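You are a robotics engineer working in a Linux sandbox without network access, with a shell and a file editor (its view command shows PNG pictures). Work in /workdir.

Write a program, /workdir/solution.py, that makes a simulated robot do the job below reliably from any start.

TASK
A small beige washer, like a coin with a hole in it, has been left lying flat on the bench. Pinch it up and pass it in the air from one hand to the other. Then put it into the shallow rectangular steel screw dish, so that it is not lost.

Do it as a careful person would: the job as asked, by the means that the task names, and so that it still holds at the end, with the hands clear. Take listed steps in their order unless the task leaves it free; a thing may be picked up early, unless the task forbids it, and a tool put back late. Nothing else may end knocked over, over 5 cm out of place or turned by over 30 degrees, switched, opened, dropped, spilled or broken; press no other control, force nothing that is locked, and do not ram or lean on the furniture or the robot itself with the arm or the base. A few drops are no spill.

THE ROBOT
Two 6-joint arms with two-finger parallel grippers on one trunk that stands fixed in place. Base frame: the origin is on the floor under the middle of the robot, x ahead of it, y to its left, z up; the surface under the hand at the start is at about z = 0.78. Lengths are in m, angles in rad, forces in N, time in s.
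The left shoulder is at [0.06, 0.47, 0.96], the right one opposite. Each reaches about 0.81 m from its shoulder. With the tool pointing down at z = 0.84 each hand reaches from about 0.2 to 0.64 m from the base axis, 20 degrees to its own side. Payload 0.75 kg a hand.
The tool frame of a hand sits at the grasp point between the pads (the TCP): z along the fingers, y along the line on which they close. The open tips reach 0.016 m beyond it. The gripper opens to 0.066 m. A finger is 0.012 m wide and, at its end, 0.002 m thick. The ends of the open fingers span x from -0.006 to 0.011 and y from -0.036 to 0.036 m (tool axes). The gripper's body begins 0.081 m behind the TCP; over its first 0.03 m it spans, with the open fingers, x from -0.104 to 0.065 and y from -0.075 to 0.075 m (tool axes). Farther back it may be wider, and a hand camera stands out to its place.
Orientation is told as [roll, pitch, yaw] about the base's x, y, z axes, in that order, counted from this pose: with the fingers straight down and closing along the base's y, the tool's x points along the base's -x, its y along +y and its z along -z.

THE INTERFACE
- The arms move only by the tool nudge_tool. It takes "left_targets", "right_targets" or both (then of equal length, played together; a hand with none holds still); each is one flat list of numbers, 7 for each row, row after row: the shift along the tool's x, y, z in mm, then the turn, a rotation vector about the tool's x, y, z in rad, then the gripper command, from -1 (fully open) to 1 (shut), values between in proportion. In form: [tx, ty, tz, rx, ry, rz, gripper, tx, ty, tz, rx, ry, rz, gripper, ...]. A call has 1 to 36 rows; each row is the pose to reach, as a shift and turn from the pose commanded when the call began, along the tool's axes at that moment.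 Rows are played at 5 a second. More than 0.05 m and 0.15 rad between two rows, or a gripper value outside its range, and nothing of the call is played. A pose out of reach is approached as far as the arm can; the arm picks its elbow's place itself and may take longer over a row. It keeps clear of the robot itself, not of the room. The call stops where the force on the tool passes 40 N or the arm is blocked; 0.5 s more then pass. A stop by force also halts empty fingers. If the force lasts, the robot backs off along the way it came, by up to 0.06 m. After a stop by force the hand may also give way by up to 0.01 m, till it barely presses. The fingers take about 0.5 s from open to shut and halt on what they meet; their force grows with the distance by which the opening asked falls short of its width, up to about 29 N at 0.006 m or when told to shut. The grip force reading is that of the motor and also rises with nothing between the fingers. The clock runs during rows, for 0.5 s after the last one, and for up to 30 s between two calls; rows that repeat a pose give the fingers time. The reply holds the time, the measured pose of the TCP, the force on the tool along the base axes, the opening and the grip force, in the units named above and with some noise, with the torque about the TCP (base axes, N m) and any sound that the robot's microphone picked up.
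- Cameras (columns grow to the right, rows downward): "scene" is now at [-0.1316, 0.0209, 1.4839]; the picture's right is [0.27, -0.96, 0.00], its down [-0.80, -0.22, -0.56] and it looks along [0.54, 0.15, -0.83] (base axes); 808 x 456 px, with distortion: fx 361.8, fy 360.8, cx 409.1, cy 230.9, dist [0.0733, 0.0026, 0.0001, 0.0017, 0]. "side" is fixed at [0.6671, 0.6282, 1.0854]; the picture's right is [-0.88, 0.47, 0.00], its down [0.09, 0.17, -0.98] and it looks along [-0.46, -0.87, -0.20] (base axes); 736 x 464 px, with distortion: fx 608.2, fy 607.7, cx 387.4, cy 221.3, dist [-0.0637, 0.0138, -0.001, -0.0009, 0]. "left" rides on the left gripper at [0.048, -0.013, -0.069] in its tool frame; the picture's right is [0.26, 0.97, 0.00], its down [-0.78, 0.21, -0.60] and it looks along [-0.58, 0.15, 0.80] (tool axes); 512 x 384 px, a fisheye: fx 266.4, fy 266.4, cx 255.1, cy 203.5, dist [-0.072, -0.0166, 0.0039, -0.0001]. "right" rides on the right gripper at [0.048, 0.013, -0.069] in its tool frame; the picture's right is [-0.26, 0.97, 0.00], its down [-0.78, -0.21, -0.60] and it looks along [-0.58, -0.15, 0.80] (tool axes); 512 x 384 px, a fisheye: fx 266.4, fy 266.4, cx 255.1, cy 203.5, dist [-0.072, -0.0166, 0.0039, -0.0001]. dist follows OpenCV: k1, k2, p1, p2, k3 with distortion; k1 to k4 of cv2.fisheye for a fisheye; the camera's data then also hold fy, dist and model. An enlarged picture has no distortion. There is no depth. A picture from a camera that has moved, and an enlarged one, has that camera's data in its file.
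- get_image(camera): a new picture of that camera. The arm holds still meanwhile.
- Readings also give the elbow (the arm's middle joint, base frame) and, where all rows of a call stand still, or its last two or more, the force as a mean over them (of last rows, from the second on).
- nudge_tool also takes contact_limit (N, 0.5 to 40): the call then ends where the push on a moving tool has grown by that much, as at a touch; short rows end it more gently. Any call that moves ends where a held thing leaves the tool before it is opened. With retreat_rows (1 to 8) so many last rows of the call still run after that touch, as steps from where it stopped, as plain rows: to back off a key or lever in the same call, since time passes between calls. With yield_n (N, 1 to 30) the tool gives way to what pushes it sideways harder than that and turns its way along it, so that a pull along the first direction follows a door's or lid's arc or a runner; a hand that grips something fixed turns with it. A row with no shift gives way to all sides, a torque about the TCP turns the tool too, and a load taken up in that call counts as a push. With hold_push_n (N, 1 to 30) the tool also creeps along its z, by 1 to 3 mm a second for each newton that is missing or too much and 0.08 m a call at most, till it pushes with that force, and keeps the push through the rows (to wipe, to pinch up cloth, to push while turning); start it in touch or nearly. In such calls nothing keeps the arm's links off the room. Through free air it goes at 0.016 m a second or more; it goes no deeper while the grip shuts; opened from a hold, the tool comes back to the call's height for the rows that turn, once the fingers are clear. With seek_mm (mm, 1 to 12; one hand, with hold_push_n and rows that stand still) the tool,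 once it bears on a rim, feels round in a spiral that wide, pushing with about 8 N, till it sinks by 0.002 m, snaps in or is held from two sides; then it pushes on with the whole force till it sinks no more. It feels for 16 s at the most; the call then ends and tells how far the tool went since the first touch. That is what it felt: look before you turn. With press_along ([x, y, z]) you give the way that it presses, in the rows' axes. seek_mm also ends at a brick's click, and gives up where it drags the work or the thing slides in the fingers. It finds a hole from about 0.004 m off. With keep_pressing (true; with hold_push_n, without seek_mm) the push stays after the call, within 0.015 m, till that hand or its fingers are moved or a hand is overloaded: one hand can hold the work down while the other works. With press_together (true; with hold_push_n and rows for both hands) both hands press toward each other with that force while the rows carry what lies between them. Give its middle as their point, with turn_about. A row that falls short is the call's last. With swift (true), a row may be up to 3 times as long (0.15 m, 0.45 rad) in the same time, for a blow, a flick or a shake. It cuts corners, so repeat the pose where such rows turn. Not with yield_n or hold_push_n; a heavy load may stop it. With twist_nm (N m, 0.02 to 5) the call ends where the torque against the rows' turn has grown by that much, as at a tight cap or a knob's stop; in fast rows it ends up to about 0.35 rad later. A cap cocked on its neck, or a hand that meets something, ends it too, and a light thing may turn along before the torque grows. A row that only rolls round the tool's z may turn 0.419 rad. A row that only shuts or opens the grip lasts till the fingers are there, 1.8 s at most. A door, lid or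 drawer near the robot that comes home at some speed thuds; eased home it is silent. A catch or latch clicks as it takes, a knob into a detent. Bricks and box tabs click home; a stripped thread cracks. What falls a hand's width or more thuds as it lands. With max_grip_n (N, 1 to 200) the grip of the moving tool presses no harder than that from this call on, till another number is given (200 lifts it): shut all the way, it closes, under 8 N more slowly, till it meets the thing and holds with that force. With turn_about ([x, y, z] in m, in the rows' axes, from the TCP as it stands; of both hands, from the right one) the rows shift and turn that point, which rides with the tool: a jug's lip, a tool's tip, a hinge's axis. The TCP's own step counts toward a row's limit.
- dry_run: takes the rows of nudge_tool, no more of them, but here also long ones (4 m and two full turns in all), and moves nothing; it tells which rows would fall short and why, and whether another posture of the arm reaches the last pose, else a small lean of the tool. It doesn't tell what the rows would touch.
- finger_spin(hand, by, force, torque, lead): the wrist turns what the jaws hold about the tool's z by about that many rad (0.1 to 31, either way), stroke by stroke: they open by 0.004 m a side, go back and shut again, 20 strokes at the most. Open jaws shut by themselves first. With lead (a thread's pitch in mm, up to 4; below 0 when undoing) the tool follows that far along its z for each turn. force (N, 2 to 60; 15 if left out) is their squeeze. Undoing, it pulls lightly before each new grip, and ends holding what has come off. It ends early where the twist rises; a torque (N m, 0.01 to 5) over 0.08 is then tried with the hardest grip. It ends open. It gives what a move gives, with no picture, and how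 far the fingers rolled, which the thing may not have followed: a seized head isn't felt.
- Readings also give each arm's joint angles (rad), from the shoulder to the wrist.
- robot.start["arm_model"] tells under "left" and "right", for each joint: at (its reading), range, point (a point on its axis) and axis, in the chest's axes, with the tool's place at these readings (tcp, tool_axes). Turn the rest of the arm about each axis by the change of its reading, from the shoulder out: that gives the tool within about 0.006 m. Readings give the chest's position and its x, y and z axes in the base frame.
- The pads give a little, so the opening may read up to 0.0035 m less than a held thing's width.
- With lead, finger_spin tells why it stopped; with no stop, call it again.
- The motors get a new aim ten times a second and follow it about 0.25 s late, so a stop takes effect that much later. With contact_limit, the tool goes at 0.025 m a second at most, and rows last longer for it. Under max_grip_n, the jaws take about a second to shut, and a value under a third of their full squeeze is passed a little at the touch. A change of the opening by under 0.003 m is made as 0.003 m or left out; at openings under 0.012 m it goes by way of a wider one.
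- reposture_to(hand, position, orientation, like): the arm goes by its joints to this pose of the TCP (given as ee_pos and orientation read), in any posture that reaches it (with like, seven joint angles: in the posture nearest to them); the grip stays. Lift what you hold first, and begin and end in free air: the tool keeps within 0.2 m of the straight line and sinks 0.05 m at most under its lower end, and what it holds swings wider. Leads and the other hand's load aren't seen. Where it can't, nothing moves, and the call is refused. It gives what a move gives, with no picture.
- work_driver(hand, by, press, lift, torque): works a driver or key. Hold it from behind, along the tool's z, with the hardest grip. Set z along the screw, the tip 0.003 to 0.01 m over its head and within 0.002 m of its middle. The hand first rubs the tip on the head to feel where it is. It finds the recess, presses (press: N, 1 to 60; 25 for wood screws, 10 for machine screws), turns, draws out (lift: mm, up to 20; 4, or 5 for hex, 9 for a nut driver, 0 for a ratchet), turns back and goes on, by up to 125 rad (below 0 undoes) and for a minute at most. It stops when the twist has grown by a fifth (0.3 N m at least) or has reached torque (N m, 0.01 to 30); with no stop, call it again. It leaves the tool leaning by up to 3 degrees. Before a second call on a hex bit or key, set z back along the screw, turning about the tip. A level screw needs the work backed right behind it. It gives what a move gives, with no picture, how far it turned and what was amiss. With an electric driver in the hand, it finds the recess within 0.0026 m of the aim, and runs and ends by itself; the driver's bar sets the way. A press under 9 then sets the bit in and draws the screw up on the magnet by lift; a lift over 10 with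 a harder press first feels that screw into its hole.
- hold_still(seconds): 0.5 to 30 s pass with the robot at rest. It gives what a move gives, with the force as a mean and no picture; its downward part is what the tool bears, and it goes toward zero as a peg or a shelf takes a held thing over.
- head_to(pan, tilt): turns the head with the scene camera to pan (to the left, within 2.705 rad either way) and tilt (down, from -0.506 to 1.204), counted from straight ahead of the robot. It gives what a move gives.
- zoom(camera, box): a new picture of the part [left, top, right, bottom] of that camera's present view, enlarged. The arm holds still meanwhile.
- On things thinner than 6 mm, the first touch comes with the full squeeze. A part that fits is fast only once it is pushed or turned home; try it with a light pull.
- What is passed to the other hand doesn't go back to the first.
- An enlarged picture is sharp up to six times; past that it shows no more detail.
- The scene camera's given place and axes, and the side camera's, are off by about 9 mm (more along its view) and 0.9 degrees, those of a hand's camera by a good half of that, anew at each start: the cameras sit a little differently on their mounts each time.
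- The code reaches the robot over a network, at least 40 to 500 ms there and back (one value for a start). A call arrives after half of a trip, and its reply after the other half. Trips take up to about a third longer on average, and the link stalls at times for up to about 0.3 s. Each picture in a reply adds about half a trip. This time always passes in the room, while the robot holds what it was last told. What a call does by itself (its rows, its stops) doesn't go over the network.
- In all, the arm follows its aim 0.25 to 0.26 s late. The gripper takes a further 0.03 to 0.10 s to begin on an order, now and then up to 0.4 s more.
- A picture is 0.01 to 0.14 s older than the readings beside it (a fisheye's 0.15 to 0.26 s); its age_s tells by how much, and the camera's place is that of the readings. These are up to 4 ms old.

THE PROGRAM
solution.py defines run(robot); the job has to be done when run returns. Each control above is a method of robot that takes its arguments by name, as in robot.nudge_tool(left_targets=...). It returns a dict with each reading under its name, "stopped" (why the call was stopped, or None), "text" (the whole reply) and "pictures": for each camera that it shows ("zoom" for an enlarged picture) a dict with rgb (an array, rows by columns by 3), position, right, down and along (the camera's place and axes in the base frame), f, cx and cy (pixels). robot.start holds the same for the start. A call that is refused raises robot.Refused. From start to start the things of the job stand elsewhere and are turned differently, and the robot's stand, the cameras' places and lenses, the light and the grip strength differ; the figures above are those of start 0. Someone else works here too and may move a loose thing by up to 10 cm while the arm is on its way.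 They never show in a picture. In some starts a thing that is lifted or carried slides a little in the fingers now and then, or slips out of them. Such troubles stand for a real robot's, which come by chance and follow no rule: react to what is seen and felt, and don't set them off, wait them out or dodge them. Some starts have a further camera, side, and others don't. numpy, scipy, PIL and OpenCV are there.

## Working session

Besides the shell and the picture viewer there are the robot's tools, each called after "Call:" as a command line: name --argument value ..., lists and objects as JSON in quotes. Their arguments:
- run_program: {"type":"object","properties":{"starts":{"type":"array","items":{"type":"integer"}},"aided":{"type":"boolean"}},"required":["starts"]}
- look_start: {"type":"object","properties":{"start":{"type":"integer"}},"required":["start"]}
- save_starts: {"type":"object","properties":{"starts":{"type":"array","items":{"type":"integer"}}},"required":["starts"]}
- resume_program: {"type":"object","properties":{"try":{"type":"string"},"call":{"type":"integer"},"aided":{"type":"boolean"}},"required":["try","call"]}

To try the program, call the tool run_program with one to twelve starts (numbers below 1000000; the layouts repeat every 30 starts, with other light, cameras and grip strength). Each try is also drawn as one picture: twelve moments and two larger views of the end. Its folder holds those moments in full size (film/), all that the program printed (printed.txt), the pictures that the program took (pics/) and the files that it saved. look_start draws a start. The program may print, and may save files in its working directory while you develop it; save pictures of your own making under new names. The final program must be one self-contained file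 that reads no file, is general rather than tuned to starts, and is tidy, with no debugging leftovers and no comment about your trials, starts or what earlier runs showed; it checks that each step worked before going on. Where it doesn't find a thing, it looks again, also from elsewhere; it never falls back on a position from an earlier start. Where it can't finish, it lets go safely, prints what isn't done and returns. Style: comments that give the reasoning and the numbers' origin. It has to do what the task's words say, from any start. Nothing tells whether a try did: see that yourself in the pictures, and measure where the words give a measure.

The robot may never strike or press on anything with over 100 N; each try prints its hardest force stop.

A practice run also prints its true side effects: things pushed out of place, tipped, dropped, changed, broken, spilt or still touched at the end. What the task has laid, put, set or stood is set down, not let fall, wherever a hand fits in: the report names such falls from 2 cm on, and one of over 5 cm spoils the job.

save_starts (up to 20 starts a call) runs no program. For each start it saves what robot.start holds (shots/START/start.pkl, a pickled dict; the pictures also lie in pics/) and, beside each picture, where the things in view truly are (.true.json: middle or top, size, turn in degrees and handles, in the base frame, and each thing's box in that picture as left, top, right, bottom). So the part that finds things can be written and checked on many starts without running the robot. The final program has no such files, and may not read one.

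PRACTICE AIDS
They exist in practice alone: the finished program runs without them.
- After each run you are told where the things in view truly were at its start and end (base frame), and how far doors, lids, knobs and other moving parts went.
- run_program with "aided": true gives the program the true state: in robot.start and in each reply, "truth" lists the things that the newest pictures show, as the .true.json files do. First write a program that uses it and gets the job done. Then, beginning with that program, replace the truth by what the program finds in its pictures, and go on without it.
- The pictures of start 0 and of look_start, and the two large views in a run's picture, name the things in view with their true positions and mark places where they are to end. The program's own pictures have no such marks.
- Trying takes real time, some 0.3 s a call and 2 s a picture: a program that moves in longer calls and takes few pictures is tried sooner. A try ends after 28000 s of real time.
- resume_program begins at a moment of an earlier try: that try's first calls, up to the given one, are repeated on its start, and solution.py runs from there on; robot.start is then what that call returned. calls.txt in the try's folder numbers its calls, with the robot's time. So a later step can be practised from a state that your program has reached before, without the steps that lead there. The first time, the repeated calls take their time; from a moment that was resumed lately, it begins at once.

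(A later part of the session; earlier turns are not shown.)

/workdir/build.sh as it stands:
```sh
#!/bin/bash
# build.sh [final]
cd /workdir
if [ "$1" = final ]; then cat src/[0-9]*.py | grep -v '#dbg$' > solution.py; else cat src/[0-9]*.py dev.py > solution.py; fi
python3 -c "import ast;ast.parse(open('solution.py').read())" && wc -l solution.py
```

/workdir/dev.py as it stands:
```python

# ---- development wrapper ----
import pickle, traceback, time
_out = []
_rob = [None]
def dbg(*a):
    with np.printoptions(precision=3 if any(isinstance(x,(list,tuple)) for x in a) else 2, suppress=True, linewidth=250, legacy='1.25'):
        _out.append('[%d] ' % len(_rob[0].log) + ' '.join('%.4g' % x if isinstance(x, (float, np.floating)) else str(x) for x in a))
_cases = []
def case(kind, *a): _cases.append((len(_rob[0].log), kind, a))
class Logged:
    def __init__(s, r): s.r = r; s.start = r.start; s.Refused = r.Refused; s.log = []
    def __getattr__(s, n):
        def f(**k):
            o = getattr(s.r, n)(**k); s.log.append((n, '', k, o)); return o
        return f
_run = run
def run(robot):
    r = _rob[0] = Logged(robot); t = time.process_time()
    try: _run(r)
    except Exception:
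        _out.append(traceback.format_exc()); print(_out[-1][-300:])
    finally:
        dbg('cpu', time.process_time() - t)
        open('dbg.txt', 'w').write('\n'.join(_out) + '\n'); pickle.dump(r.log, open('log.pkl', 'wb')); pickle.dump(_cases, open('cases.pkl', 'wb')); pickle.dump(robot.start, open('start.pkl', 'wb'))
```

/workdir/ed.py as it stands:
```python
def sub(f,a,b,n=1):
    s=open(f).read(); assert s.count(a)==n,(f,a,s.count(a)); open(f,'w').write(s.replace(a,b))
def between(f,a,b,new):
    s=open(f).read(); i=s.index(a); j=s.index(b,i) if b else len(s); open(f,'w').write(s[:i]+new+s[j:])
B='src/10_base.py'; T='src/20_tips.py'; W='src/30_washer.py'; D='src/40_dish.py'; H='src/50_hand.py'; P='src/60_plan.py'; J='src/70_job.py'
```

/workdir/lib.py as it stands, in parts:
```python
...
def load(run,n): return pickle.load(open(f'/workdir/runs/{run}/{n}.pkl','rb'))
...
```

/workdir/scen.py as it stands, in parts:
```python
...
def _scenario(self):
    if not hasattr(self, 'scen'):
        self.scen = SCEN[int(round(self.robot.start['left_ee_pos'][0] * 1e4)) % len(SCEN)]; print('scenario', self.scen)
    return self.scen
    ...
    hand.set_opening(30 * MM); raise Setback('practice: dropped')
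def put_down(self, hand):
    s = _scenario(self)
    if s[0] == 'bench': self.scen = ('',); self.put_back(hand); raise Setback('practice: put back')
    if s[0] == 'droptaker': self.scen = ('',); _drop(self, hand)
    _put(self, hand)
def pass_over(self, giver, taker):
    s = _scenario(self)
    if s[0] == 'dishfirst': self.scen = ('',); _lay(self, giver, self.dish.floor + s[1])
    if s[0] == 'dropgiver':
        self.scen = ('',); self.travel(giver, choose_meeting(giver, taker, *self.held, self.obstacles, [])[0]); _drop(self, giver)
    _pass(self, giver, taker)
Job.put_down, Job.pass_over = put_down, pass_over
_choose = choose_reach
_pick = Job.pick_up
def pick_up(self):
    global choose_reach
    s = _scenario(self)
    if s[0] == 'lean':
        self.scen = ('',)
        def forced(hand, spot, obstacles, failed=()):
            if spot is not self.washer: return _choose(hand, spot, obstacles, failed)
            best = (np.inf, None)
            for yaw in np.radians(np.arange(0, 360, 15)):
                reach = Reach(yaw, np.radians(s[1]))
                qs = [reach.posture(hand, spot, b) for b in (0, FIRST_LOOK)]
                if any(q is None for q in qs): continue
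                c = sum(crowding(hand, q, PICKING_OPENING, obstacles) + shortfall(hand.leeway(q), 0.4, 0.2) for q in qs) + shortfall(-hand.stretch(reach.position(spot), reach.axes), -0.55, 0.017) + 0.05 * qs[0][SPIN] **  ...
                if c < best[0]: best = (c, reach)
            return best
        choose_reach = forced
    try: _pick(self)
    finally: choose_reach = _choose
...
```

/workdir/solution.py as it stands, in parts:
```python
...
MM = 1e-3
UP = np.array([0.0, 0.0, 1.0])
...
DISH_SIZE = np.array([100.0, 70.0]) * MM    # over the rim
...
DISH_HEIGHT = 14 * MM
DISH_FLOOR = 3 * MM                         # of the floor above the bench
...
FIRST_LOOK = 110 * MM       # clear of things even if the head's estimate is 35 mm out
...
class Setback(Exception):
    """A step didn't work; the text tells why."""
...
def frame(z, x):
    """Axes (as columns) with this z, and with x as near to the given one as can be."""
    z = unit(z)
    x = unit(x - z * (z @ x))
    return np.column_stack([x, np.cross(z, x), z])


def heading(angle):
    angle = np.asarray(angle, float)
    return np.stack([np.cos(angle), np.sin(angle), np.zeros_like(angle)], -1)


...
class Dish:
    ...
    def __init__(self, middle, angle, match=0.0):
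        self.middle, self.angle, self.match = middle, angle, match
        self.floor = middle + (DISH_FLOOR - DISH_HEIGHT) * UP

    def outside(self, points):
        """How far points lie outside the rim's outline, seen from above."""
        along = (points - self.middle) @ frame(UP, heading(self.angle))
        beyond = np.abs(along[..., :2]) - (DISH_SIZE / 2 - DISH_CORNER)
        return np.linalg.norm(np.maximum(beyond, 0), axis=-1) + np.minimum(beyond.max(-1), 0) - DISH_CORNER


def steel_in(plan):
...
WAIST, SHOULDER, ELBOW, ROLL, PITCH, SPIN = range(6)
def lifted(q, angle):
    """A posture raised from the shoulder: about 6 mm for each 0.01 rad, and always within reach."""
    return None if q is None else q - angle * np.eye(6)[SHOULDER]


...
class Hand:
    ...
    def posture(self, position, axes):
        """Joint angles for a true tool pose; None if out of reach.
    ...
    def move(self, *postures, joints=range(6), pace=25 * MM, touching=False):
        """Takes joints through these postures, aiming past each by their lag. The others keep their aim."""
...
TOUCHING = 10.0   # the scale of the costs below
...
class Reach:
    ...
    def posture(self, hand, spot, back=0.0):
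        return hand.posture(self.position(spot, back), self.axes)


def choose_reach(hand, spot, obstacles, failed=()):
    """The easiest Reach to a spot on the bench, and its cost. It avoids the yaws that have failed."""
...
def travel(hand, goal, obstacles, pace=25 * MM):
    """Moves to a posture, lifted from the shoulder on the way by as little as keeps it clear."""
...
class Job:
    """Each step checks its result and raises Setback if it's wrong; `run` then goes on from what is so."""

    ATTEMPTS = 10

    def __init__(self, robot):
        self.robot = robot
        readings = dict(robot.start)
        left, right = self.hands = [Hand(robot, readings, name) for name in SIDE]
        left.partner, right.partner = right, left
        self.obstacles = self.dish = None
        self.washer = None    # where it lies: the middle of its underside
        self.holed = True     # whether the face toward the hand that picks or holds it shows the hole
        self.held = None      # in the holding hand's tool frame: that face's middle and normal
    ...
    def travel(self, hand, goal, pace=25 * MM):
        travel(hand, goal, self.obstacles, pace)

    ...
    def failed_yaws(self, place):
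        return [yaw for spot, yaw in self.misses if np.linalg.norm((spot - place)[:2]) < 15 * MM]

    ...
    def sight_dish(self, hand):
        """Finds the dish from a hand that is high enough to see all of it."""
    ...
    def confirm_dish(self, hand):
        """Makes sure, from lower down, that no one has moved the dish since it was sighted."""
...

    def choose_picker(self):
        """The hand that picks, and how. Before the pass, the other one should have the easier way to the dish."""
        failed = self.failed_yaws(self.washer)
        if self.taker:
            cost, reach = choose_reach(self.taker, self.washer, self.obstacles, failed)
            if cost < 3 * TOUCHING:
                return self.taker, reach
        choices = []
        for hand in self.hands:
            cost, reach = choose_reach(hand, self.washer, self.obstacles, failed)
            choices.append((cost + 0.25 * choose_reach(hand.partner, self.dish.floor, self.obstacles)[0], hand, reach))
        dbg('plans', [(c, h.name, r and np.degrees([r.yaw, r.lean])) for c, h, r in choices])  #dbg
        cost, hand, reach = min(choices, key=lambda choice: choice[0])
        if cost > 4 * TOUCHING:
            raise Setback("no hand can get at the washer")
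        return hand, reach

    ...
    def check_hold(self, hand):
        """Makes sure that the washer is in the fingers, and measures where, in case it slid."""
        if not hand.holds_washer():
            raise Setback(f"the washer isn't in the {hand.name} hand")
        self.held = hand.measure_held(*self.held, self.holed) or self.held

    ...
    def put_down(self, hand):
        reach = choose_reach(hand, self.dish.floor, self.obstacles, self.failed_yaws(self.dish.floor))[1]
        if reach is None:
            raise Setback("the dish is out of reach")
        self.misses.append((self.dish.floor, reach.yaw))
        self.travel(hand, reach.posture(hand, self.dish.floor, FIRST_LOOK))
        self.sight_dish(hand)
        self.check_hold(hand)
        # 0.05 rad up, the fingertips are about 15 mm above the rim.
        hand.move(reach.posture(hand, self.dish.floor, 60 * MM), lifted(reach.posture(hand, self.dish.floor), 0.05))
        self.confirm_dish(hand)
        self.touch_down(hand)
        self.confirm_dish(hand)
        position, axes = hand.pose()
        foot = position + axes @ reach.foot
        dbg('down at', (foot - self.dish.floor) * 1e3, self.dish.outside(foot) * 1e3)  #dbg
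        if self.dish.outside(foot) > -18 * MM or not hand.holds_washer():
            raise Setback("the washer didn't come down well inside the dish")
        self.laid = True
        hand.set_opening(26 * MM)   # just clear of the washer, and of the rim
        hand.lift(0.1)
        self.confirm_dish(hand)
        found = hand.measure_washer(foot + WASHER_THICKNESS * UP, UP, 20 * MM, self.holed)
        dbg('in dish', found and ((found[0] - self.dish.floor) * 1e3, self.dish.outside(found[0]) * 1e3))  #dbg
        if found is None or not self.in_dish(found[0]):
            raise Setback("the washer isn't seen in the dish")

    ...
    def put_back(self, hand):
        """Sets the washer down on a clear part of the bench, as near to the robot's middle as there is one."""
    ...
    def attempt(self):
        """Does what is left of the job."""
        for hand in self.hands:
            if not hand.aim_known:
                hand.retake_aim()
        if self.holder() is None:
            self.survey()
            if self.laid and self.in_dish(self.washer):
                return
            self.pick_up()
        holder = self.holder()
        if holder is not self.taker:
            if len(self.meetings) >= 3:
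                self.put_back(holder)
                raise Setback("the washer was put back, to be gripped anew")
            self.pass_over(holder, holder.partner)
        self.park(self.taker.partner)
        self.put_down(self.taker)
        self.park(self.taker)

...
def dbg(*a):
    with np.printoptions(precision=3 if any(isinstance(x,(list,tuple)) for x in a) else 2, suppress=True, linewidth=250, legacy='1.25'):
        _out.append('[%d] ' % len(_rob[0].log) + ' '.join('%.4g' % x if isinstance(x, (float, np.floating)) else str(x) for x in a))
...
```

```bash
cd /workdir; python3 - <<'E'
from ed import *
sub(D,'''        self.floor = middle + (DISH_FLOOR - DISH_HEIGHT) * UP

''','''        self.floor = middle + (DISH_FLOOR - DISH_HEIGHT) * UP
        self.axes = frame(UP, heading(angle))

    def toward(self, point):
        """From the floor's middle toward a point, as far as leaves the fingers 27 mm to the rim."""
        room = np.r_[DISH_SIZE / 2 - 27 * MM, 0]
        return self.axes @ np.clip((point - self.floor) @ self.axes, -room, room)

''')
sub(D,'''        along = (points - self.middle) @ frame(UP, heading(self.angle))
''','''        along = (points - self.middle) @ self.axes
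''')
between(J,'    def choose_picker(self):','    def pick_up(self):','''    def handicap(self, hand):
        """How much harder the dish is to reach for the other hand than for this one."""
        other, own = (min(choose_reach(each, self.dish.floor, self.obstacles)[0], 2 * TOUCHING)
                      for each in (hand.partner, hand))
        return other - own

    def choose_picker(self):
        """The hand that picks, and how. Before the pass, the other one should have the easier way to the dish."""
        failed = self.failed_yaws(self.washer)
        if self.taker:
            cost, reach = choose_reach(self.taker, self.washer, self.obstacles, failed)
            if cost < 3 * TOUCHING:
                return self.taker, reach
        choices = []
        for hand in self.hands:
            cost, reach = choose_reach(hand, self.washer, self.obstacles, failed)
            if cost < 4 * TOUCHING:
                handicap = self.handicap(hand)
                choices.append((cost + handicap / 8 + TOUCHING * (handicap > self.MOST_HANDICAP), hand, reach))
        dbg('plans', [(c, h.name, r and np.degrees([r.yaw, r.lean])) for c, h, r in choices])  #dbg
        if not choices:
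            raise Setback("no hand can get at the washer")
        return min(choices, key=lambda choice: choice[0])[1:]

''')
sub(J,'''    ATTEMPTS = 10
''','''    ATTEMPTS = 10
    MOST_HANDICAP = 7.0   # with more, a hand is within about 20 mm of the end of its reach at the dish
''')
sub(J,'''            if len(self.meetings) >= 3:
                self.put_back(holder)
                raise Setback("the washer was put back, to be gripped anew")
''','''            # From the middle of the bench either hand can pick it up, and with a fresh grip.
            if len(self.meetings) >= 3 or self.handicap(holder) > self.MOST_HANDICAP:
                self.put_back(holder)
                raise Setback("the washer was set down in the middle, to be picked up anew")
''')
between(J,'    def put_down(self, hand):','        self.confirm_dish(hand)','''    def put_down(self, hand):
        """Lays the washer in the middle of the dish, or in its near part if that's a long reach."""
        for offset in (np.zeros(3), self.dish.toward(hand.pivots[SHOULDER])):
            cost, reach = choose_reach(hand, self.dish.floor + offset, self.obstacles, self.failed_yaws(self.dish.floor))
            if cost < 0.8 * TOUCHING:
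                break
        if reach is None:
            raise Setback("the dish is out of reach")
        self.misses.append((self.dish.floor, reach.yaw))
        self.travel(hand, reach.posture(hand, self.dish.floor + offset, FIRST_LOOK))
        self.sight_dish(hand)
        self.check_hold(hand)
        # 0.05 rad up, the fingertips are about 15 mm above the rim.
        spot = self.dish.floor + offset
        hand.move(reach.posture(hand, spot, 60 * MM), lifted(reach.posture(hand, spot), 0.05))
''')
E
cat >> scen.py <<'E'
_picker, _handicap = Job.choose_picker, Job.handicap
def choose_picker(self):
    s = _scenario(self)
    if s[0] in ('relay', 'farput'):
        self.scen = ('',)
        hand = max(self.hands, key=lambda h: _handicap(self, h)); print('handicap', _handicap(self, hand))
        Job.MOST_HANDICAP = 3 if s[0] == 'relay' else 100
        return hand, choose_reach(hand, self.washer, self.obstacles)[1]
    return _picker(self)
Job.choose_picker = choose_picker
E
./build.sh; cat scen.py >> solution.py; echo "SCEN=[('farput',),('relay',)]" >> solution.py
python3 - <<'E'
import pickle,json
for s in range(30):
    st=pickle.load(open(f'/workdir/shots/{s}/start.pkl','rb')); th={t['name']:t for t in json.load(open(f'/workdir/shots/{s}/pics/000_scene.true.json'))['things']}
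    d=th.get('screw dish',{}); d=d.get('top') or d.get('centre')
    if d and d[0]>0.5: print(s,int(round(st['left_ee_pos'][0]*1e4))%2,d,th.get('washer',{}).get('centre'))
E
```

```text
1431 solution.py
4 0 [0.54, -0.05, 0.783] [0.349, 0.01, 0.781]
10 0 [0.54, 0.05, 0.783] [0.464, 0.06, 0.781]
25 0 [0.54, 0.0, 0.783] [0.513, 0.08, 0.781]
```

```bash
cd /workdir; cat build.sh; cat scen.py; wc -l src/*.py; diff -r src src_v5
```

```text
#!/bin/bash
# build.sh [final]
cd /workdir
if [ "$1" = final ]; then cat src/[0-9]*.py | grep -v '#dbg$' > solution.py; else cat src/[0-9]*.py dev.py > solution.py; fi
python3 -c "import ast;ast.parse(open('solution.py').read())" && wc -l solution.py

# ---- practice scenarios ----
def _lay(self, hand, spot):
    reach = choose_reach(hand, spot, self.obstacles)[1]
    self.travel(hand, reach.posture(hand, self.dish.floor, FIRST_LOOK))
    old = self.dish.floor; self.sight_dish(hand); spot = spot + self.dish.floor - old
    hand.move(reach.posture(hand, spot, 60 * MM), lifted(reach.posture(hand, spot), 0.05))
    self.touch_down(hand); hand.set_opening(24 * MM); hand.lift(0.1)
    raise Setback('practice: laid')
_put, _pass = Job.put_down, Job.pass_over
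def _scenario(self):
    if not hasattr(self, 'scen'):
        self.scen = SCEN[int(round(self.robot.start['left_ee_pos'][0] * 1e4)) % len(SCEN)]; print('scenario', self.scen)
    return self.scen
def _drop(self, hand):
    hand.set_opening(30 * MM); raise Setback('practice: dropped')
def put_down(self, hand):
    s = _scenario(self)
    if s[0] == 'bench': self.scen = ('',); self.put_back(hand); raise Setback('practice: put back')
    if s[0] == 'droptaker': self.scen = ('',); _drop(self, hand)
    _put(self, hand)
def pass_over(self, giver, taker):
    s = _scenario(self)
    if s[0] == 'dishfirst': self.scen = ('',); _lay(self, giver, self.dish.floor + s[1])
    if s[0] == 'dropgiver':
        self.scen = ('',); self.travel(giver, choose_meeting(giver, taker, *self.held, self.obstacles, [])[0]); _drop(self, giver)
    _pass(self, giver, taker)
Job.put_down, Job.pass_over = put_down, pass_over
_choose = choose_reach
_pick = Job.pick_up
def pick_up(self):
    global choose_reach
    s = _scenario(self)
    if s[0] == 'lean':
        self.scen = ('',)
        def forced(hand, spot, obstacles, failed=()):
            if spot is not self.washer: return _choose(hand, spot, obstacles, failed)
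            best = (np.inf, None)
            for yaw in np.radians(np.arange(0, 360, 15)):
                reach = Reach(yaw, np.radians(s[1]))
                qs = [reach.posture(hand, spot, b) for b in (0, FIRST_LOOK)]
                if any(q is None for q in qs): continue
                c = sum(crowding(hand, q, PICKING_OPENING, obstacles) + shortfall(hand.leeway(q), 0.4, 0.2) for q in qs) + shortfall(-hand.stretch(reach.position(spot), reach.axes), -0.55, 0.017) + 0.05 * qs[0][SPIN] ** 2
                if c < best[0]: best = (c, reach)
            return best
        choose_reach = forced
    try: _pick(self)
    finally: choose_reach = _choose
Job.pick_up = pick_up
_picker, _handicap = Job.choose_picker, Job.handicap
def choose_picker(self):
    s = _scenario(self)
    if s[0] in ('relay', 'farput'):
        self.scen = ('',)
        hand = max(self.hands, key=lambda h: _handicap(self, h)); print('handicap', _handicap(self, hand))
        Job.MOST_HANDICAP = 3 if s[0] == 'relay' else 100
        return hand, choose_reach(hand, self.washer, self.obstacles)[1]
    return _picker(self)
Job.choose_picker = choose_picker
  181 src/10_base.py
   74 src/20_tips.py
  154 src/30_washer.py
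  113 src/40_dish.py
  274 src/50_hand.py
  178 src/60_plan.py
  432 src/70_job.py
 1406 total
diff -r src/40_dish.py src_v5/40_dish.py
12,17d11
<         self.axes = frame(UP, heading(angle))
< 
<     def toward(self, point):
<         """From the floor's middle toward a point, as far as leaves the fingers 27 mm to the rim."""
<         room = np.r_[DISH_SIZE / 2 - 27 * MM, 0]
<         return self.axes @ np.clip((point - self.floor) @ self.axes, -room, room)
21c15
<         along = (points - self.middle) @ self.axes
---
>         along = (points - self.middle) @ frame(UP, heading(self.angle))
diff -r src/70_job.py src_v5/70_job.py
10d9
<     MOST_HANDICAP = 7.0   # with more, a hand is within about 20 mm of the end of its reach at the dish
140,145d138
<     def handicap(self, hand):
<         """How much harder the dish is to reach for the other hand than for this one."""
<         other, own = (min(choose_reach(each, self.dish.floor, self.obstacles)[0], 2 * TOUCHING)
<                       for each in (hand.partner, hand))
<         return other - own
< 
156,158c149
<             if cost < 4 * TOUCHING:
<                 handicap = self.handicap(hand)
<                 choices.append((cost + handicap / 8 + TOUCHING * (handicap > self.MOST_HANDICAP), hand, reach))
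---
>             choices.append((cost + 0.25 * choose_reach(hand.partner, self.dish.floor, self.obstacles)[0], hand, reach))
160c151,152
<         if not choices:
---
>         cost, hand, reach = min(choices, key=lambda choice: choice[0])
>         if cost > 4 * TOUCHING:
162c154
<         return min(choices, key=lambda choice: choice[0])[1:]
---
>         return hand, reach
328,332c320
<         """Lays the washer in the middle of the dish, or in its near part if that's a long reach."""
<         for offset in (np.zeros(3), self.dish.toward(hand.pivots[SHOULDER])):
<             cost, reach = choose_reach(hand, self.dish.floor + offset, self.obstacles, self.failed_yaws(self.dish.floor))
<             if cost < 0.8 * TOUCHING:
<                 break
---
>         reach = choose_reach(hand, self.dish.floor, self.obstacles, self.failed_yaws(self.dish.floor))[1]
336c324
<         self.travel(hand, reach.posture(hand, self.dish.floor + offset, FIRST_LOOK))
---
>         self.travel(hand, reach.posture(hand, self.dish.floor, FIRST_LOOK))
340,341c328
<         spot = self.dish.floor + offset
<         hand.move(reach.posture(hand, spot, 60 * MM), lifted(reach.posture(hand, spot), 0.05))
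---
>         hand.move(reach.posture(hand, self.dish.floor, 60 * MM), lifted(reach.posture(hand, self.dish.floor), 0.05))
398,399c385
<             # From the middle of the bench either hand can pick it up, and with a fresh grip.
<             if len(self.meetings) >= 3 or self.handicap(holder) > self.MOST_HANDICAP:
---
>             if len(self.meetings) >= 3:
401c387
<                 raise Setback("the washer was set down in the middle, to be picked up anew")
---
>                 raise Setback("the washer was put back, to be gripped anew")
```

```bash
cd /workdir; cat src/70_job.py
```

```text
# --------------------------------------------------------------------------
# The job
# --------------------------------------------------------------------------

class Job:
    """Each step checks its result and raises Setback if it's wrong; `run` then goes on from what is so."""

    ATTEMPTS = 10
    MOST_HANDICAP = 7.0   # with more, a hand is within about 20 mm of the end of its reach at the dish

    def __init__(self, robot):
        self.robot = robot
        readings = dict(robot.start)
        left, right = self.hands = [Hand(robot, readings, name) for name in SIDE]
        left.partner, right.partner = right, left
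        self.obstacles = self.dish = None
        self.washer = None    # where it lies: the middle of its underside
        self.holed = True     # whether the face toward the hand that picks or holds it shows the hole
        self.held = None      # in the holding hand's tool frame: that face's middle and normal
        self.taker = None     # the hand that it has been passed to
        self.laid = False     # whether that hand has let go of it on the dish's floor
        self.misses = []      # failed tries to pick or lay it: the place and the hand's yaw
        self.meetings = []    # where the hands have tried to meet since it was picked up

    def holder(self):
        return next((hand for hand in self.hands if hand.holds_washer()), None)

    def travel(self, hand, goal, pace=25 * MM):
        travel(hand, goal, self.obstacles, pace)

    def park(self, hand):
        """Takes a hand up and aside, out of the head's view and the other hand's way."""
        goal = hand.posture(np.array([0.25, 0.3 * SIDE[hand.name], 1.1]), FINGERS_DOWN)
        if self.obstacles is None:   # nothing is known yet, so it rises first
            hand.move(hand.within_limits(lifted(hand.joints(), 0.2)), goal, pace=40 * MM)
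        elif np.abs(goal - hand.joints()).max() > 0.1:
            self.travel(hand, goal, pace=40 * MM)

    def calibrate(self, hand):
        """Measures a hand camera's mount, over different parts of the bench till that works."""
        for x, y in ((0.35, 0.06), (0.33, -0.02), (0.29, 0.12), (0.39, 0.12)):
            if hand.mount is None:
                self.travel(hand, hand.posture(np.array([x, y * SIDE[hand.name], 0.99]), FINGERS_DOWN), 40 * MM)
                hand.measure_mount()
        if hand.mount is None:
            raise Setback(f"the {hand.name} camera doesn't make out its fingertips")

    # ---- Finding things ----

    def head_view(self):
        """The part of the bench that's in reach, enlarged: about 1 mm a pixel."""
        self.robot.head_to(pan=0.0, tilt=0.95)
        whole = View(self.robot.get_image(camera="scene")["pictures"]["scene"])
        corners = np.array([[1, 1, 0], [1, -1, 0], [-0.8, 0.9, 0], [-0.8, -0.9, 0]]) * np.r_[SEARCH_HALF_SIZE, 0]
        return View(zoom(self.robot, "scene", whole, SEARCH_MIDDLE + corners))

    def hand_views(self):
        """Views of the bench from the hands, which see behind what hides a thing from the head."""
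        for hand in self.hands:
            for x, y in ((0.44, 0.03), (0.5, 0.2), (0.3, 0.16)):
                spot = np.array([x, y * SIDE[hand.name], BENCH_Z + 30 * MM])
                reach = choose_reach(hand, spot, self.obstacles)[1]
                with suppress(Setback):
                    self.calibrate(hand)
                    self.travel(hand, reach and reach.posture(hand, spot, FIRST_LOOK), 40 * MM)
                    yield hand.look()
            self.park(hand)

    def failed_yaws(self, place):
        return [yaw for spot, yaw in self.misses if np.linalg.norm((spot - place)[:2]) < 15 * MM]

    def survey(self):
        """Finds the dish, the washer and the obstacles, with empty hands."""
        for hand in self.hands:
            self.park(hand)
        overview = self.head_view()
        case('survey')  #dbg
        dishes, washers = [], []
        for view in chain([overview], self.hand_views()):
            dishes.append(find_dish(view, SEARCH_MIDDLE + DISH_HEIGHT * UP, 0.26))
            # Stains and loops of lead score up to 0.65. A place counts less for each miss there.
            washers += [(score * 0.85 ** len(self.failed_yaws(place)), place, holed)
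                        for score, place, holed in washer_candidates(view)]
            self.dish = max(dishes, key=lambda dish: dish.match)
            score, self.washer, self.holed = max(washers, key=lambda washer: washer[0], default=(0, None, True))
            dbg('survey', sorted(washers, key=lambda w: -w[0])[:3], self.dish.match, self.dish.middle * 1e3, np.degrees(self.dish.angle))  #dbg
            self.obstacles = Obstacles(overview, self.dish, self.washer)
            if self.dish.match > 0.55 and score > 0.75:
                break
        if self.dish.match < 0.45 or score < 0.5:
            raise Setback(f"the {'washer' if score < 0.5 else 'dish'} isn't to be seen")

    def sight_washer(self, hand, doubt):
        """Measures the lying washer from a hand. Its face is level, which shows the hand's true tilt."""
        found = hand.measure_washer(self.washer + WASHER_THICKNESS * UP, UP, doubt, self.holed)
        if found is None:
            raise Setback("the washer is no longer where it was")
        position, axes = hand.pose()
        righting = turn_between(found[1], UP)
        skew = hand.skew @ axes.T @ righting @ axes
        if np.linalg.norm(rotvec_of(skew)) > np.radians(12):   # twice what the readings may be off by
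            raise Setback("the washer doesn't lie flat")
        hand.skew = skew
        self.washer = position + righting @ (found[0] - position) - WASHER_THICKNESS * UP

    def sight_dish(self, hand):
        """Finds the dish from a hand that is high enough to see all of it."""
        view = hand.look()
        case('dish', view.position, view.axes, self.dish.middle, self.dish.angle)  #dbg
        dish = find_dish(view, np.r_[self.dish.middle[:2], BENCH_Z + DISH_HEIGHT], 0.14, 24 * MM)
        dbg('dish', dish.match, dish.middle * 1e3, np.degrees(dish.angle))  #dbg
        if dish.match < 0.47:
            self.relocate_dish(hand)
            raise Setback("the hand didn't see the dish where it was")
        shift, self.dish = np.linalg.norm((dish.middle - self.dish.middle)[:2]), dish
        if shift > 35 * MM:   # more than the head's estimate may be out
            raise Setback("the dish has been moved")

    def confirm_dish(self, hand):
        """Makes sure, from lower down, that no one has moved the dish since it was sighted."""
        view = hand.look()
        case('dish2', view.position, view.axes, self.dish.middle, self.dish.angle)  #dbg
        same = match_dish(view, [self.dish.middle], 9 * MM, self.dish.angle + np.radians(np.arange(-6, 7, 2)))
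        best = find_dish(view, self.dish.middle, 0.12)
        dbg('dish2', same.match, (same.middle - self.dish.middle) * 1e3, best.match, (best.middle - self.dish.middle) * 1e3)  #dbg
        if same.match < max(0.25, 0.85 * best.match):
            raise Setback("the dish has been moved")
        self.dish = same

    def relocate_dish(self, hand):
        """Finds the dish with the head again, once this hand is out of its view."""
        self.park(hand)
        dish = find_dish(self.head_view(), SEARCH_MIDDLE + DISH_HEIGHT * UP, 0.26)
        if dish.match > 0.55:
            self.dish = dish

    # ---- Picking up ----

    def handicap(self, hand):
        """How much harder the dish is to reach for the other hand than for this one."""
        other, own = (min(choose_reach(each, self.dish.floor, self.obstacles)[0], 2 * TOUCHING)
                      for each in (hand.partner, hand))
        return other - own

    def choose_picker(self):
        """The hand that picks, and how. Before the pass, the other one should have the easier way to the dish."""
        failed = self.failed_yaws(self.washer)
        if self.taker:
            cost, reach = choose_reach(self.taker, self.washer, self.obstacles, failed)
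            if cost < 3 * TOUCHING:
                return self.taker, reach
        choices = []
        for hand in self.hands:
            cost, reach = choose_reach(hand, self.washer, self.obstacles, failed)
            if cost < 4 * TOUCHING:
                handicap = self.handicap(hand)
                choices.append((cost + handicap / 8 + TOUCHING * (handicap > self.MOST_HANDICAP), hand, reach))
        dbg('plans', [(c, h.name, r and np.degrees([r.yaw, r.lean])) for c, h, r in choices])  #dbg
        if not choices:
            raise Setback("no hand can get at the washer")
        return min(choices, key=lambda choice: choice[0])[1:]

    def pick_up(self):
        seen_at, yaw = self.washer, np.nan
        try:
            hand, reach = self.choose_picker()
            yaw = reach.yaw
            self.calibrate(hand.partner)
            self.park(hand.partner)
            self.calibrate(hand)
            self.approach(hand, reach)
            self.land(hand, reach)
            self.pinch(hand)
        except Setback:
            self.misses.append((seen_at, yaw))
            raise

    def approach(self, hand, reach):
        """Comes down in three stages, each from a closer look, to about 20 mm above the washer."""
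        hand.skew = np.eye(3)
        hand.set_opening(PICKING_OPENING)
        self.travel(hand, reach.posture(hand, self.washer, FIRST_LOOK))
        self.sight_washer(hand, 45 * MM)
        hand.move(reach.posture(hand, self.washer, 55 * MM))
        self.sight_washer(hand, 10 * MM)
        hand.move(lifted(reach.posture(hand, self.washer), 0.035))
        self.sight_washer(hand, 8 * MM)

    def land(self, hand, reach):
        """Sets the fingertips on the bench on either side of the washer."""
        for _ in range(5):
            # The last stretch is the shoulder's alone; the wrist makes up for what that would miss.
            for _ in range(4):
                landing = hand.steered(reach.foot, self.washer, [SHOULDER, ROLL, PITCH])
                off = [joint for joint in (ROLL, PITCH) if abs(landing - hand.joints())[joint] > 0.004]
                if not off:
                    break
                hand.trim(landing, off)
            # Aiming 6 mm below the bench presses the tips on it with a few newtons.
            hand.move(lifted(landing, -0.011), joints=[SHOULDER], pace=6 * MM, touching=True)
            self.sight_washer(hand, 5 * MM)
            position, axes = hand.pose()
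            miss = (self.washer - position - axes @ reach.foot) @ frame(UP, axes[:, 0])
            dbg('landed miss', miss * 1e3, 'roll', np.degrees(axes[2, 1]), 'z', self.washer[2], 'lean', np.degrees(reach.lean))  #dbg
            # Within these bounds both pads meet the rim at its widest, over half of its thickness.
            if np.all(np.abs(miss) < [reach.slack, 3.5 * MM, 1.8 * MM]):
                return
            hand.lift(0.03)
            self.sight_washer(hand, 6 * MM)
        raise Setback("the fingertips didn't come down beside the washer")

    def pinch(self, hand):
        position, axes = hand.pose()
        # The fingers centre it between them.
        self.held = (self.washer + WASHER_THICKNESS * UP - position) @ axes * [1, 0, 1], UP @ axes
        self.laid, self.meetings = False, []
        hand.shut()
        if not hand.holds_washer():
            hand.set_opening(PICKING_OPENING)
            raise Setback("the fingers shut on nothing, or on more than the washer")
        hand.rise(60 * MM)
        dbg('lifted', hand.opening)  #dbg
        self.check_hold(hand)

    def check_hold(self, hand):
        """Makes sure that the washer is in the fingers, and measures where, in case it slid."""
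        if not hand.holds_washer():
            raise Setback(f"the washer isn't in the {hand.name} hand")
        self.held = hand.measure_held(*self.held, self.holed) or self.held

    # ---- Passing ----

    def pass_over(self, giver, taker):
        posture, axes, meeting = choose_meeting(giver, taker, *self.held, self.obstacles, self.meetings)
        self.meetings.append(meeting)
        self.park(taker)
        way = righting(giver, posture, self.obstacles)[::-1]
        self.travel(giver, way[0])
        giver.move(*way)
        self.check_hold(giver)
        position, giver_axes = giver.pose()
        normal = -giver_axes @ self.held[1]
        face = position + giver_axes @ self.held[0] + WASHER_THICKNESS * normal
        taker.skew = np.eye(3)
        taker.set_opening(TAKING_OPENING)
        face, normal = self.sight_offer(taker, face, normal, axes)
        try:
            held = self.take(taker, *self.line_up(taker, face, normal))
        except Setback:
            self.withdraw(taker)
            raise
        self.taker, self.held, self.holed = taker, held, not self.holed
        self.withdraw(giver)
        taker.move(*righting(taker, taker.joints(), self.obstacles))
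        self.check_hold(taker)

    def sight_offer(self, taker, face, normal, axes):
        """Finds the washer's free face from the stand-off; a finger may hide it, so from several places."""
        for aside in ([15, 0, 0], [35, 0, 0], [15, 25, 0], [15, -25, 0], [-10, 0, 0]):
            self.travel(taker, taker.posture(face - axes @ (TIP + np.array(aside) * MM + [0, 0, STAND_OFF]), axes))
            found = taker.measure_washer(face, normal, 50 * MM, not self.holed)
            if found:
                return found
        raise Setback("the taking hand doesn't see the washer")

    def line_up(self, taker, face, normal):
        """Brings the open fingers round the offered washer. Returns where that is."""
        def sight(doubt):
            found = taker.measure_washer(face, normal, doubt, not self.holed)
            if found is None:
                raise Setback("the taking hand has lost sight of the washer")
            return found

        for back in (50 * MM, 28 * MM, 12 * MM, -TAKING_DEPTH):
            axes = frame(-normal, taker.pose()[1][:, 0])
            taker.move(taker.posture(face - axes @ (TIP + [0, 0, back]), axes), pace=12 * MM)
            face, normal = sight(0.2 * back + 7 * MM)
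        # For the last millimetres the waist sets the depth and the wrist the rest.
        point, joints = TIP - [0, 0, TAKING_DEPTH], [WAIST, ROLL, PITCH]
        levers = taker.forward(taker.joints(), point)[2][:3].T
        for _ in range(7):
            position, axes = taker.pose()
            miss = (face - position) @ axes - point
            dbg('meeting miss', miss * 1e3)  #dbg
            # The soft joints give by this much without a strain on the grip.
            if np.all(np.abs(miss) < np.array([1.4, 1.8, 2.2]) * MM):
                return face, normal
            if np.linalg.norm(miss) > 10 * MM:   # a finger would soon touch the washer
                break
            goal = taker.steered(point, face, joints)
            off = np.abs(goal - taker.joints()) * np.linalg.norm(levers, axis=1) > 0.8 * MM
            taker.trim(goal, np.nonzero(off)[0], np.copysign(1, levers @ axes[:, 2]))   # run-ups from outside
            face, normal = sight(5 * MM)
        raise Setback("the hands didn't line up")

    def take(self, taker, face, normal):
        """Shuts the taking hand and checks its hold. Returns where the washer is in its tool frame."""
        position, axes = taker.pose()
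        held = (face - position) @ axes * [1, 0, 1], normal @ axes
        with suppress(Setback):   # what counts is whether it has the washer afterwards
            taker.shut()
        dbg('taken', taker.opening, taker.partner.opening)  #dbg
        if not taker.holds_washer():
            raise Setback("the taking hand didn't get hold of the washer")
        held = taker.measure_held(*held, not self.holed) or held
        # The pads have to cover the rim's whole thickness, or the other hand keeps it.
        aside, _, depth = TIP - held[0]
        if taker.partner.holds_washer() and (depth < WASHER_THICKNESS + MM or abs(aside) > TIP_HALF_WIDTH - MM):
            raise Setback("the taking hand has the washer too near to its fingers' edge")
        return held

    def withdraw(self, hand):
        """Opens a hand at the meeting, draws it back along its fingers and parks it."""
        position, axes = hand.pose()
        joints = [WAIST, SHOULDER, ELBOW]
        goal = hand.steered(TIP, position + axes @ (TIP - [0, 0, STAND_OFF]), joints)
        for _ in range(2):   # a stop, as when the washer slips, mustn't leave the fingers interlocked
            with suppress(Setback):
                hand.set_opening(TAKING_OPENING)
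                hand.move(goal, joints=joints, pace=12 * MM)
                break
        self.park(hand)

    # ---- Putting down ----

    def put_down(self, hand):
        """Lays the washer in the middle of the dish, or in its near part if that's a long reach."""
        for offset in (np.zeros(3), self.dish.toward(hand.pivots[SHOULDER])):
            cost, reach = choose_reach(hand, self.dish.floor + offset, self.obstacles, self.failed_yaws(self.dish.floor))
            if cost < 0.8 * TOUCHING:
                break
        if reach is None:
            raise Setback("the dish is out of reach")
        self.misses.append((self.dish.floor, reach.yaw))
        self.travel(hand, reach.posture(hand, self.dish.floor + offset, FIRST_LOOK))
        self.sight_dish(hand)
        self.check_hold(hand)
        # 0.05 rad up, the fingertips are about 15 mm above the rim.
        spot = self.dish.floor + offset
        hand.move(reach.posture(hand, spot, 60 * MM), lifted(reach.posture(hand, spot), 0.05))
        self.confirm_dish(hand)
        self.touch_down(hand)
        self.confirm_dish(hand)
        position, axes = hand.pose()
        foot = position + axes @ reach.foot
        dbg('down at', (foot - self.dish.floor) * 1e3, self.dish.outside(foot) * 1e3)  #dbg
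        if self.dish.outside(foot) > -18 * MM or not hand.holds_washer():
            raise Setback("the washer didn't come down well inside the dish")
        self.laid = True
        hand.set_opening(26 * MM)   # just clear of the washer, and of the rim
        hand.lift(0.1)
        self.confirm_dish(hand)
        found = hand.measure_washer(foot + WASHER_THICKNESS * UP, UP, 20 * MM, self.holed)
        dbg('in dish', found and ((found[0] - self.dish.floor) * 1e3, self.dish.outside(found[0]) * 1e3))  #dbg
        if found is None or not self.in_dish(found[0]):
            raise Setback("the washer isn't seen in the dish")

    def in_dish(self, washer):
        return self.dish.outside(washer) < -WASHER_RADIUS

    def touch_down(self, hand):
        """Lowers the fingertips in steps of about 8 mm till something bears them."""
        goal = hand.joints()
        for _ in range(14):
            goal = lifted(goal, -0.014)
            hand.move(goal, joints=[SHOULDER], pace=6 * MM, touching=True)
            excess = goal[SHOULDER] - hand.joints()[SHOULDER]
            if excess > 0.016:   # more than friction explains
                hand.play([lifted(hand.aim, excess)])   # so that they rest there without pressing
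                return
        raise Setback("the fingertips met nothing on their way down")

    def put_back(self, hand):
        """Sets the washer down on a clear part of the bench, as near to the robot's middle as there is one."""
        spots = np.array([[x, y, BENCH_Z] for x, y in product(np.arange(0.3, 0.45, 0.02), np.arange(-0.1, 0.11, 0.02))])
        spot = spots[np.argmax(np.minimum(self.obstacles.gaps(spots)[0], self.dish.outside(spots)) - 0.2 * np.abs(spots[:, 1]))]
        reach = choose_reach(hand, spot, self.obstacles)[1]
        self.park(hand.partner)
        self.travel(hand, reach and reach.posture(hand, spot, 60 * MM))
        self.touch_down(hand)
        hand.set_opening(PICKING_OPENING)

    # ---- The whole ----

    def attempt(self):
        """Does what is left of the job."""
        for hand in self.hands:
            if not hand.aim_known:
                hand.retake_aim()
        if self.holder() is None:
            self.survey()
            if self.laid and self.in_dish(self.washer):
                return
            self.pick_up()
        holder = self.holder()
        if holder is not self.taker:
            # From the middle of the bench either hand can pick it up, and with a fresh grip.
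            if len(self.meetings) >= 3 or self.handicap(holder) > self.MOST_HANDICAP:
                self.put_back(holder)
                raise Setback("the washer was set down in the middle, to be picked up anew")
            self.pass_over(holder, holder.partner)
        self.park(self.taker.partner)
        self.put_down(self.taker)
        self.park(self.taker)

    def give_up(self):
        """Sets the washer down, if it's held, and takes the hands clear."""
        with suppress(Setback):
            if self.holder():
                self.put_back(self.holder())
        for hand in self.hands:
            with suppress(Setback):
                self.park(hand)

    def run(self):
        for _ in range(self.ATTEMPTS):
            try:
                self.attempt()
            except (Setback, self.robot.Refused) as setback:
                print(f"Setback: {setback}.")
                dbg('SETBACK', setback)  #dbg
            else:
                print("Done: the washer was passed from hand to hand and lies in the dish.")
                return
        self.give_up()
        print("Not done: the washer", "was passed, but isn't known to lie in the dish." if self.taker
              else "wasn't passed from hand to hand.")


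def run(robot):
    Job(robot).run()
```

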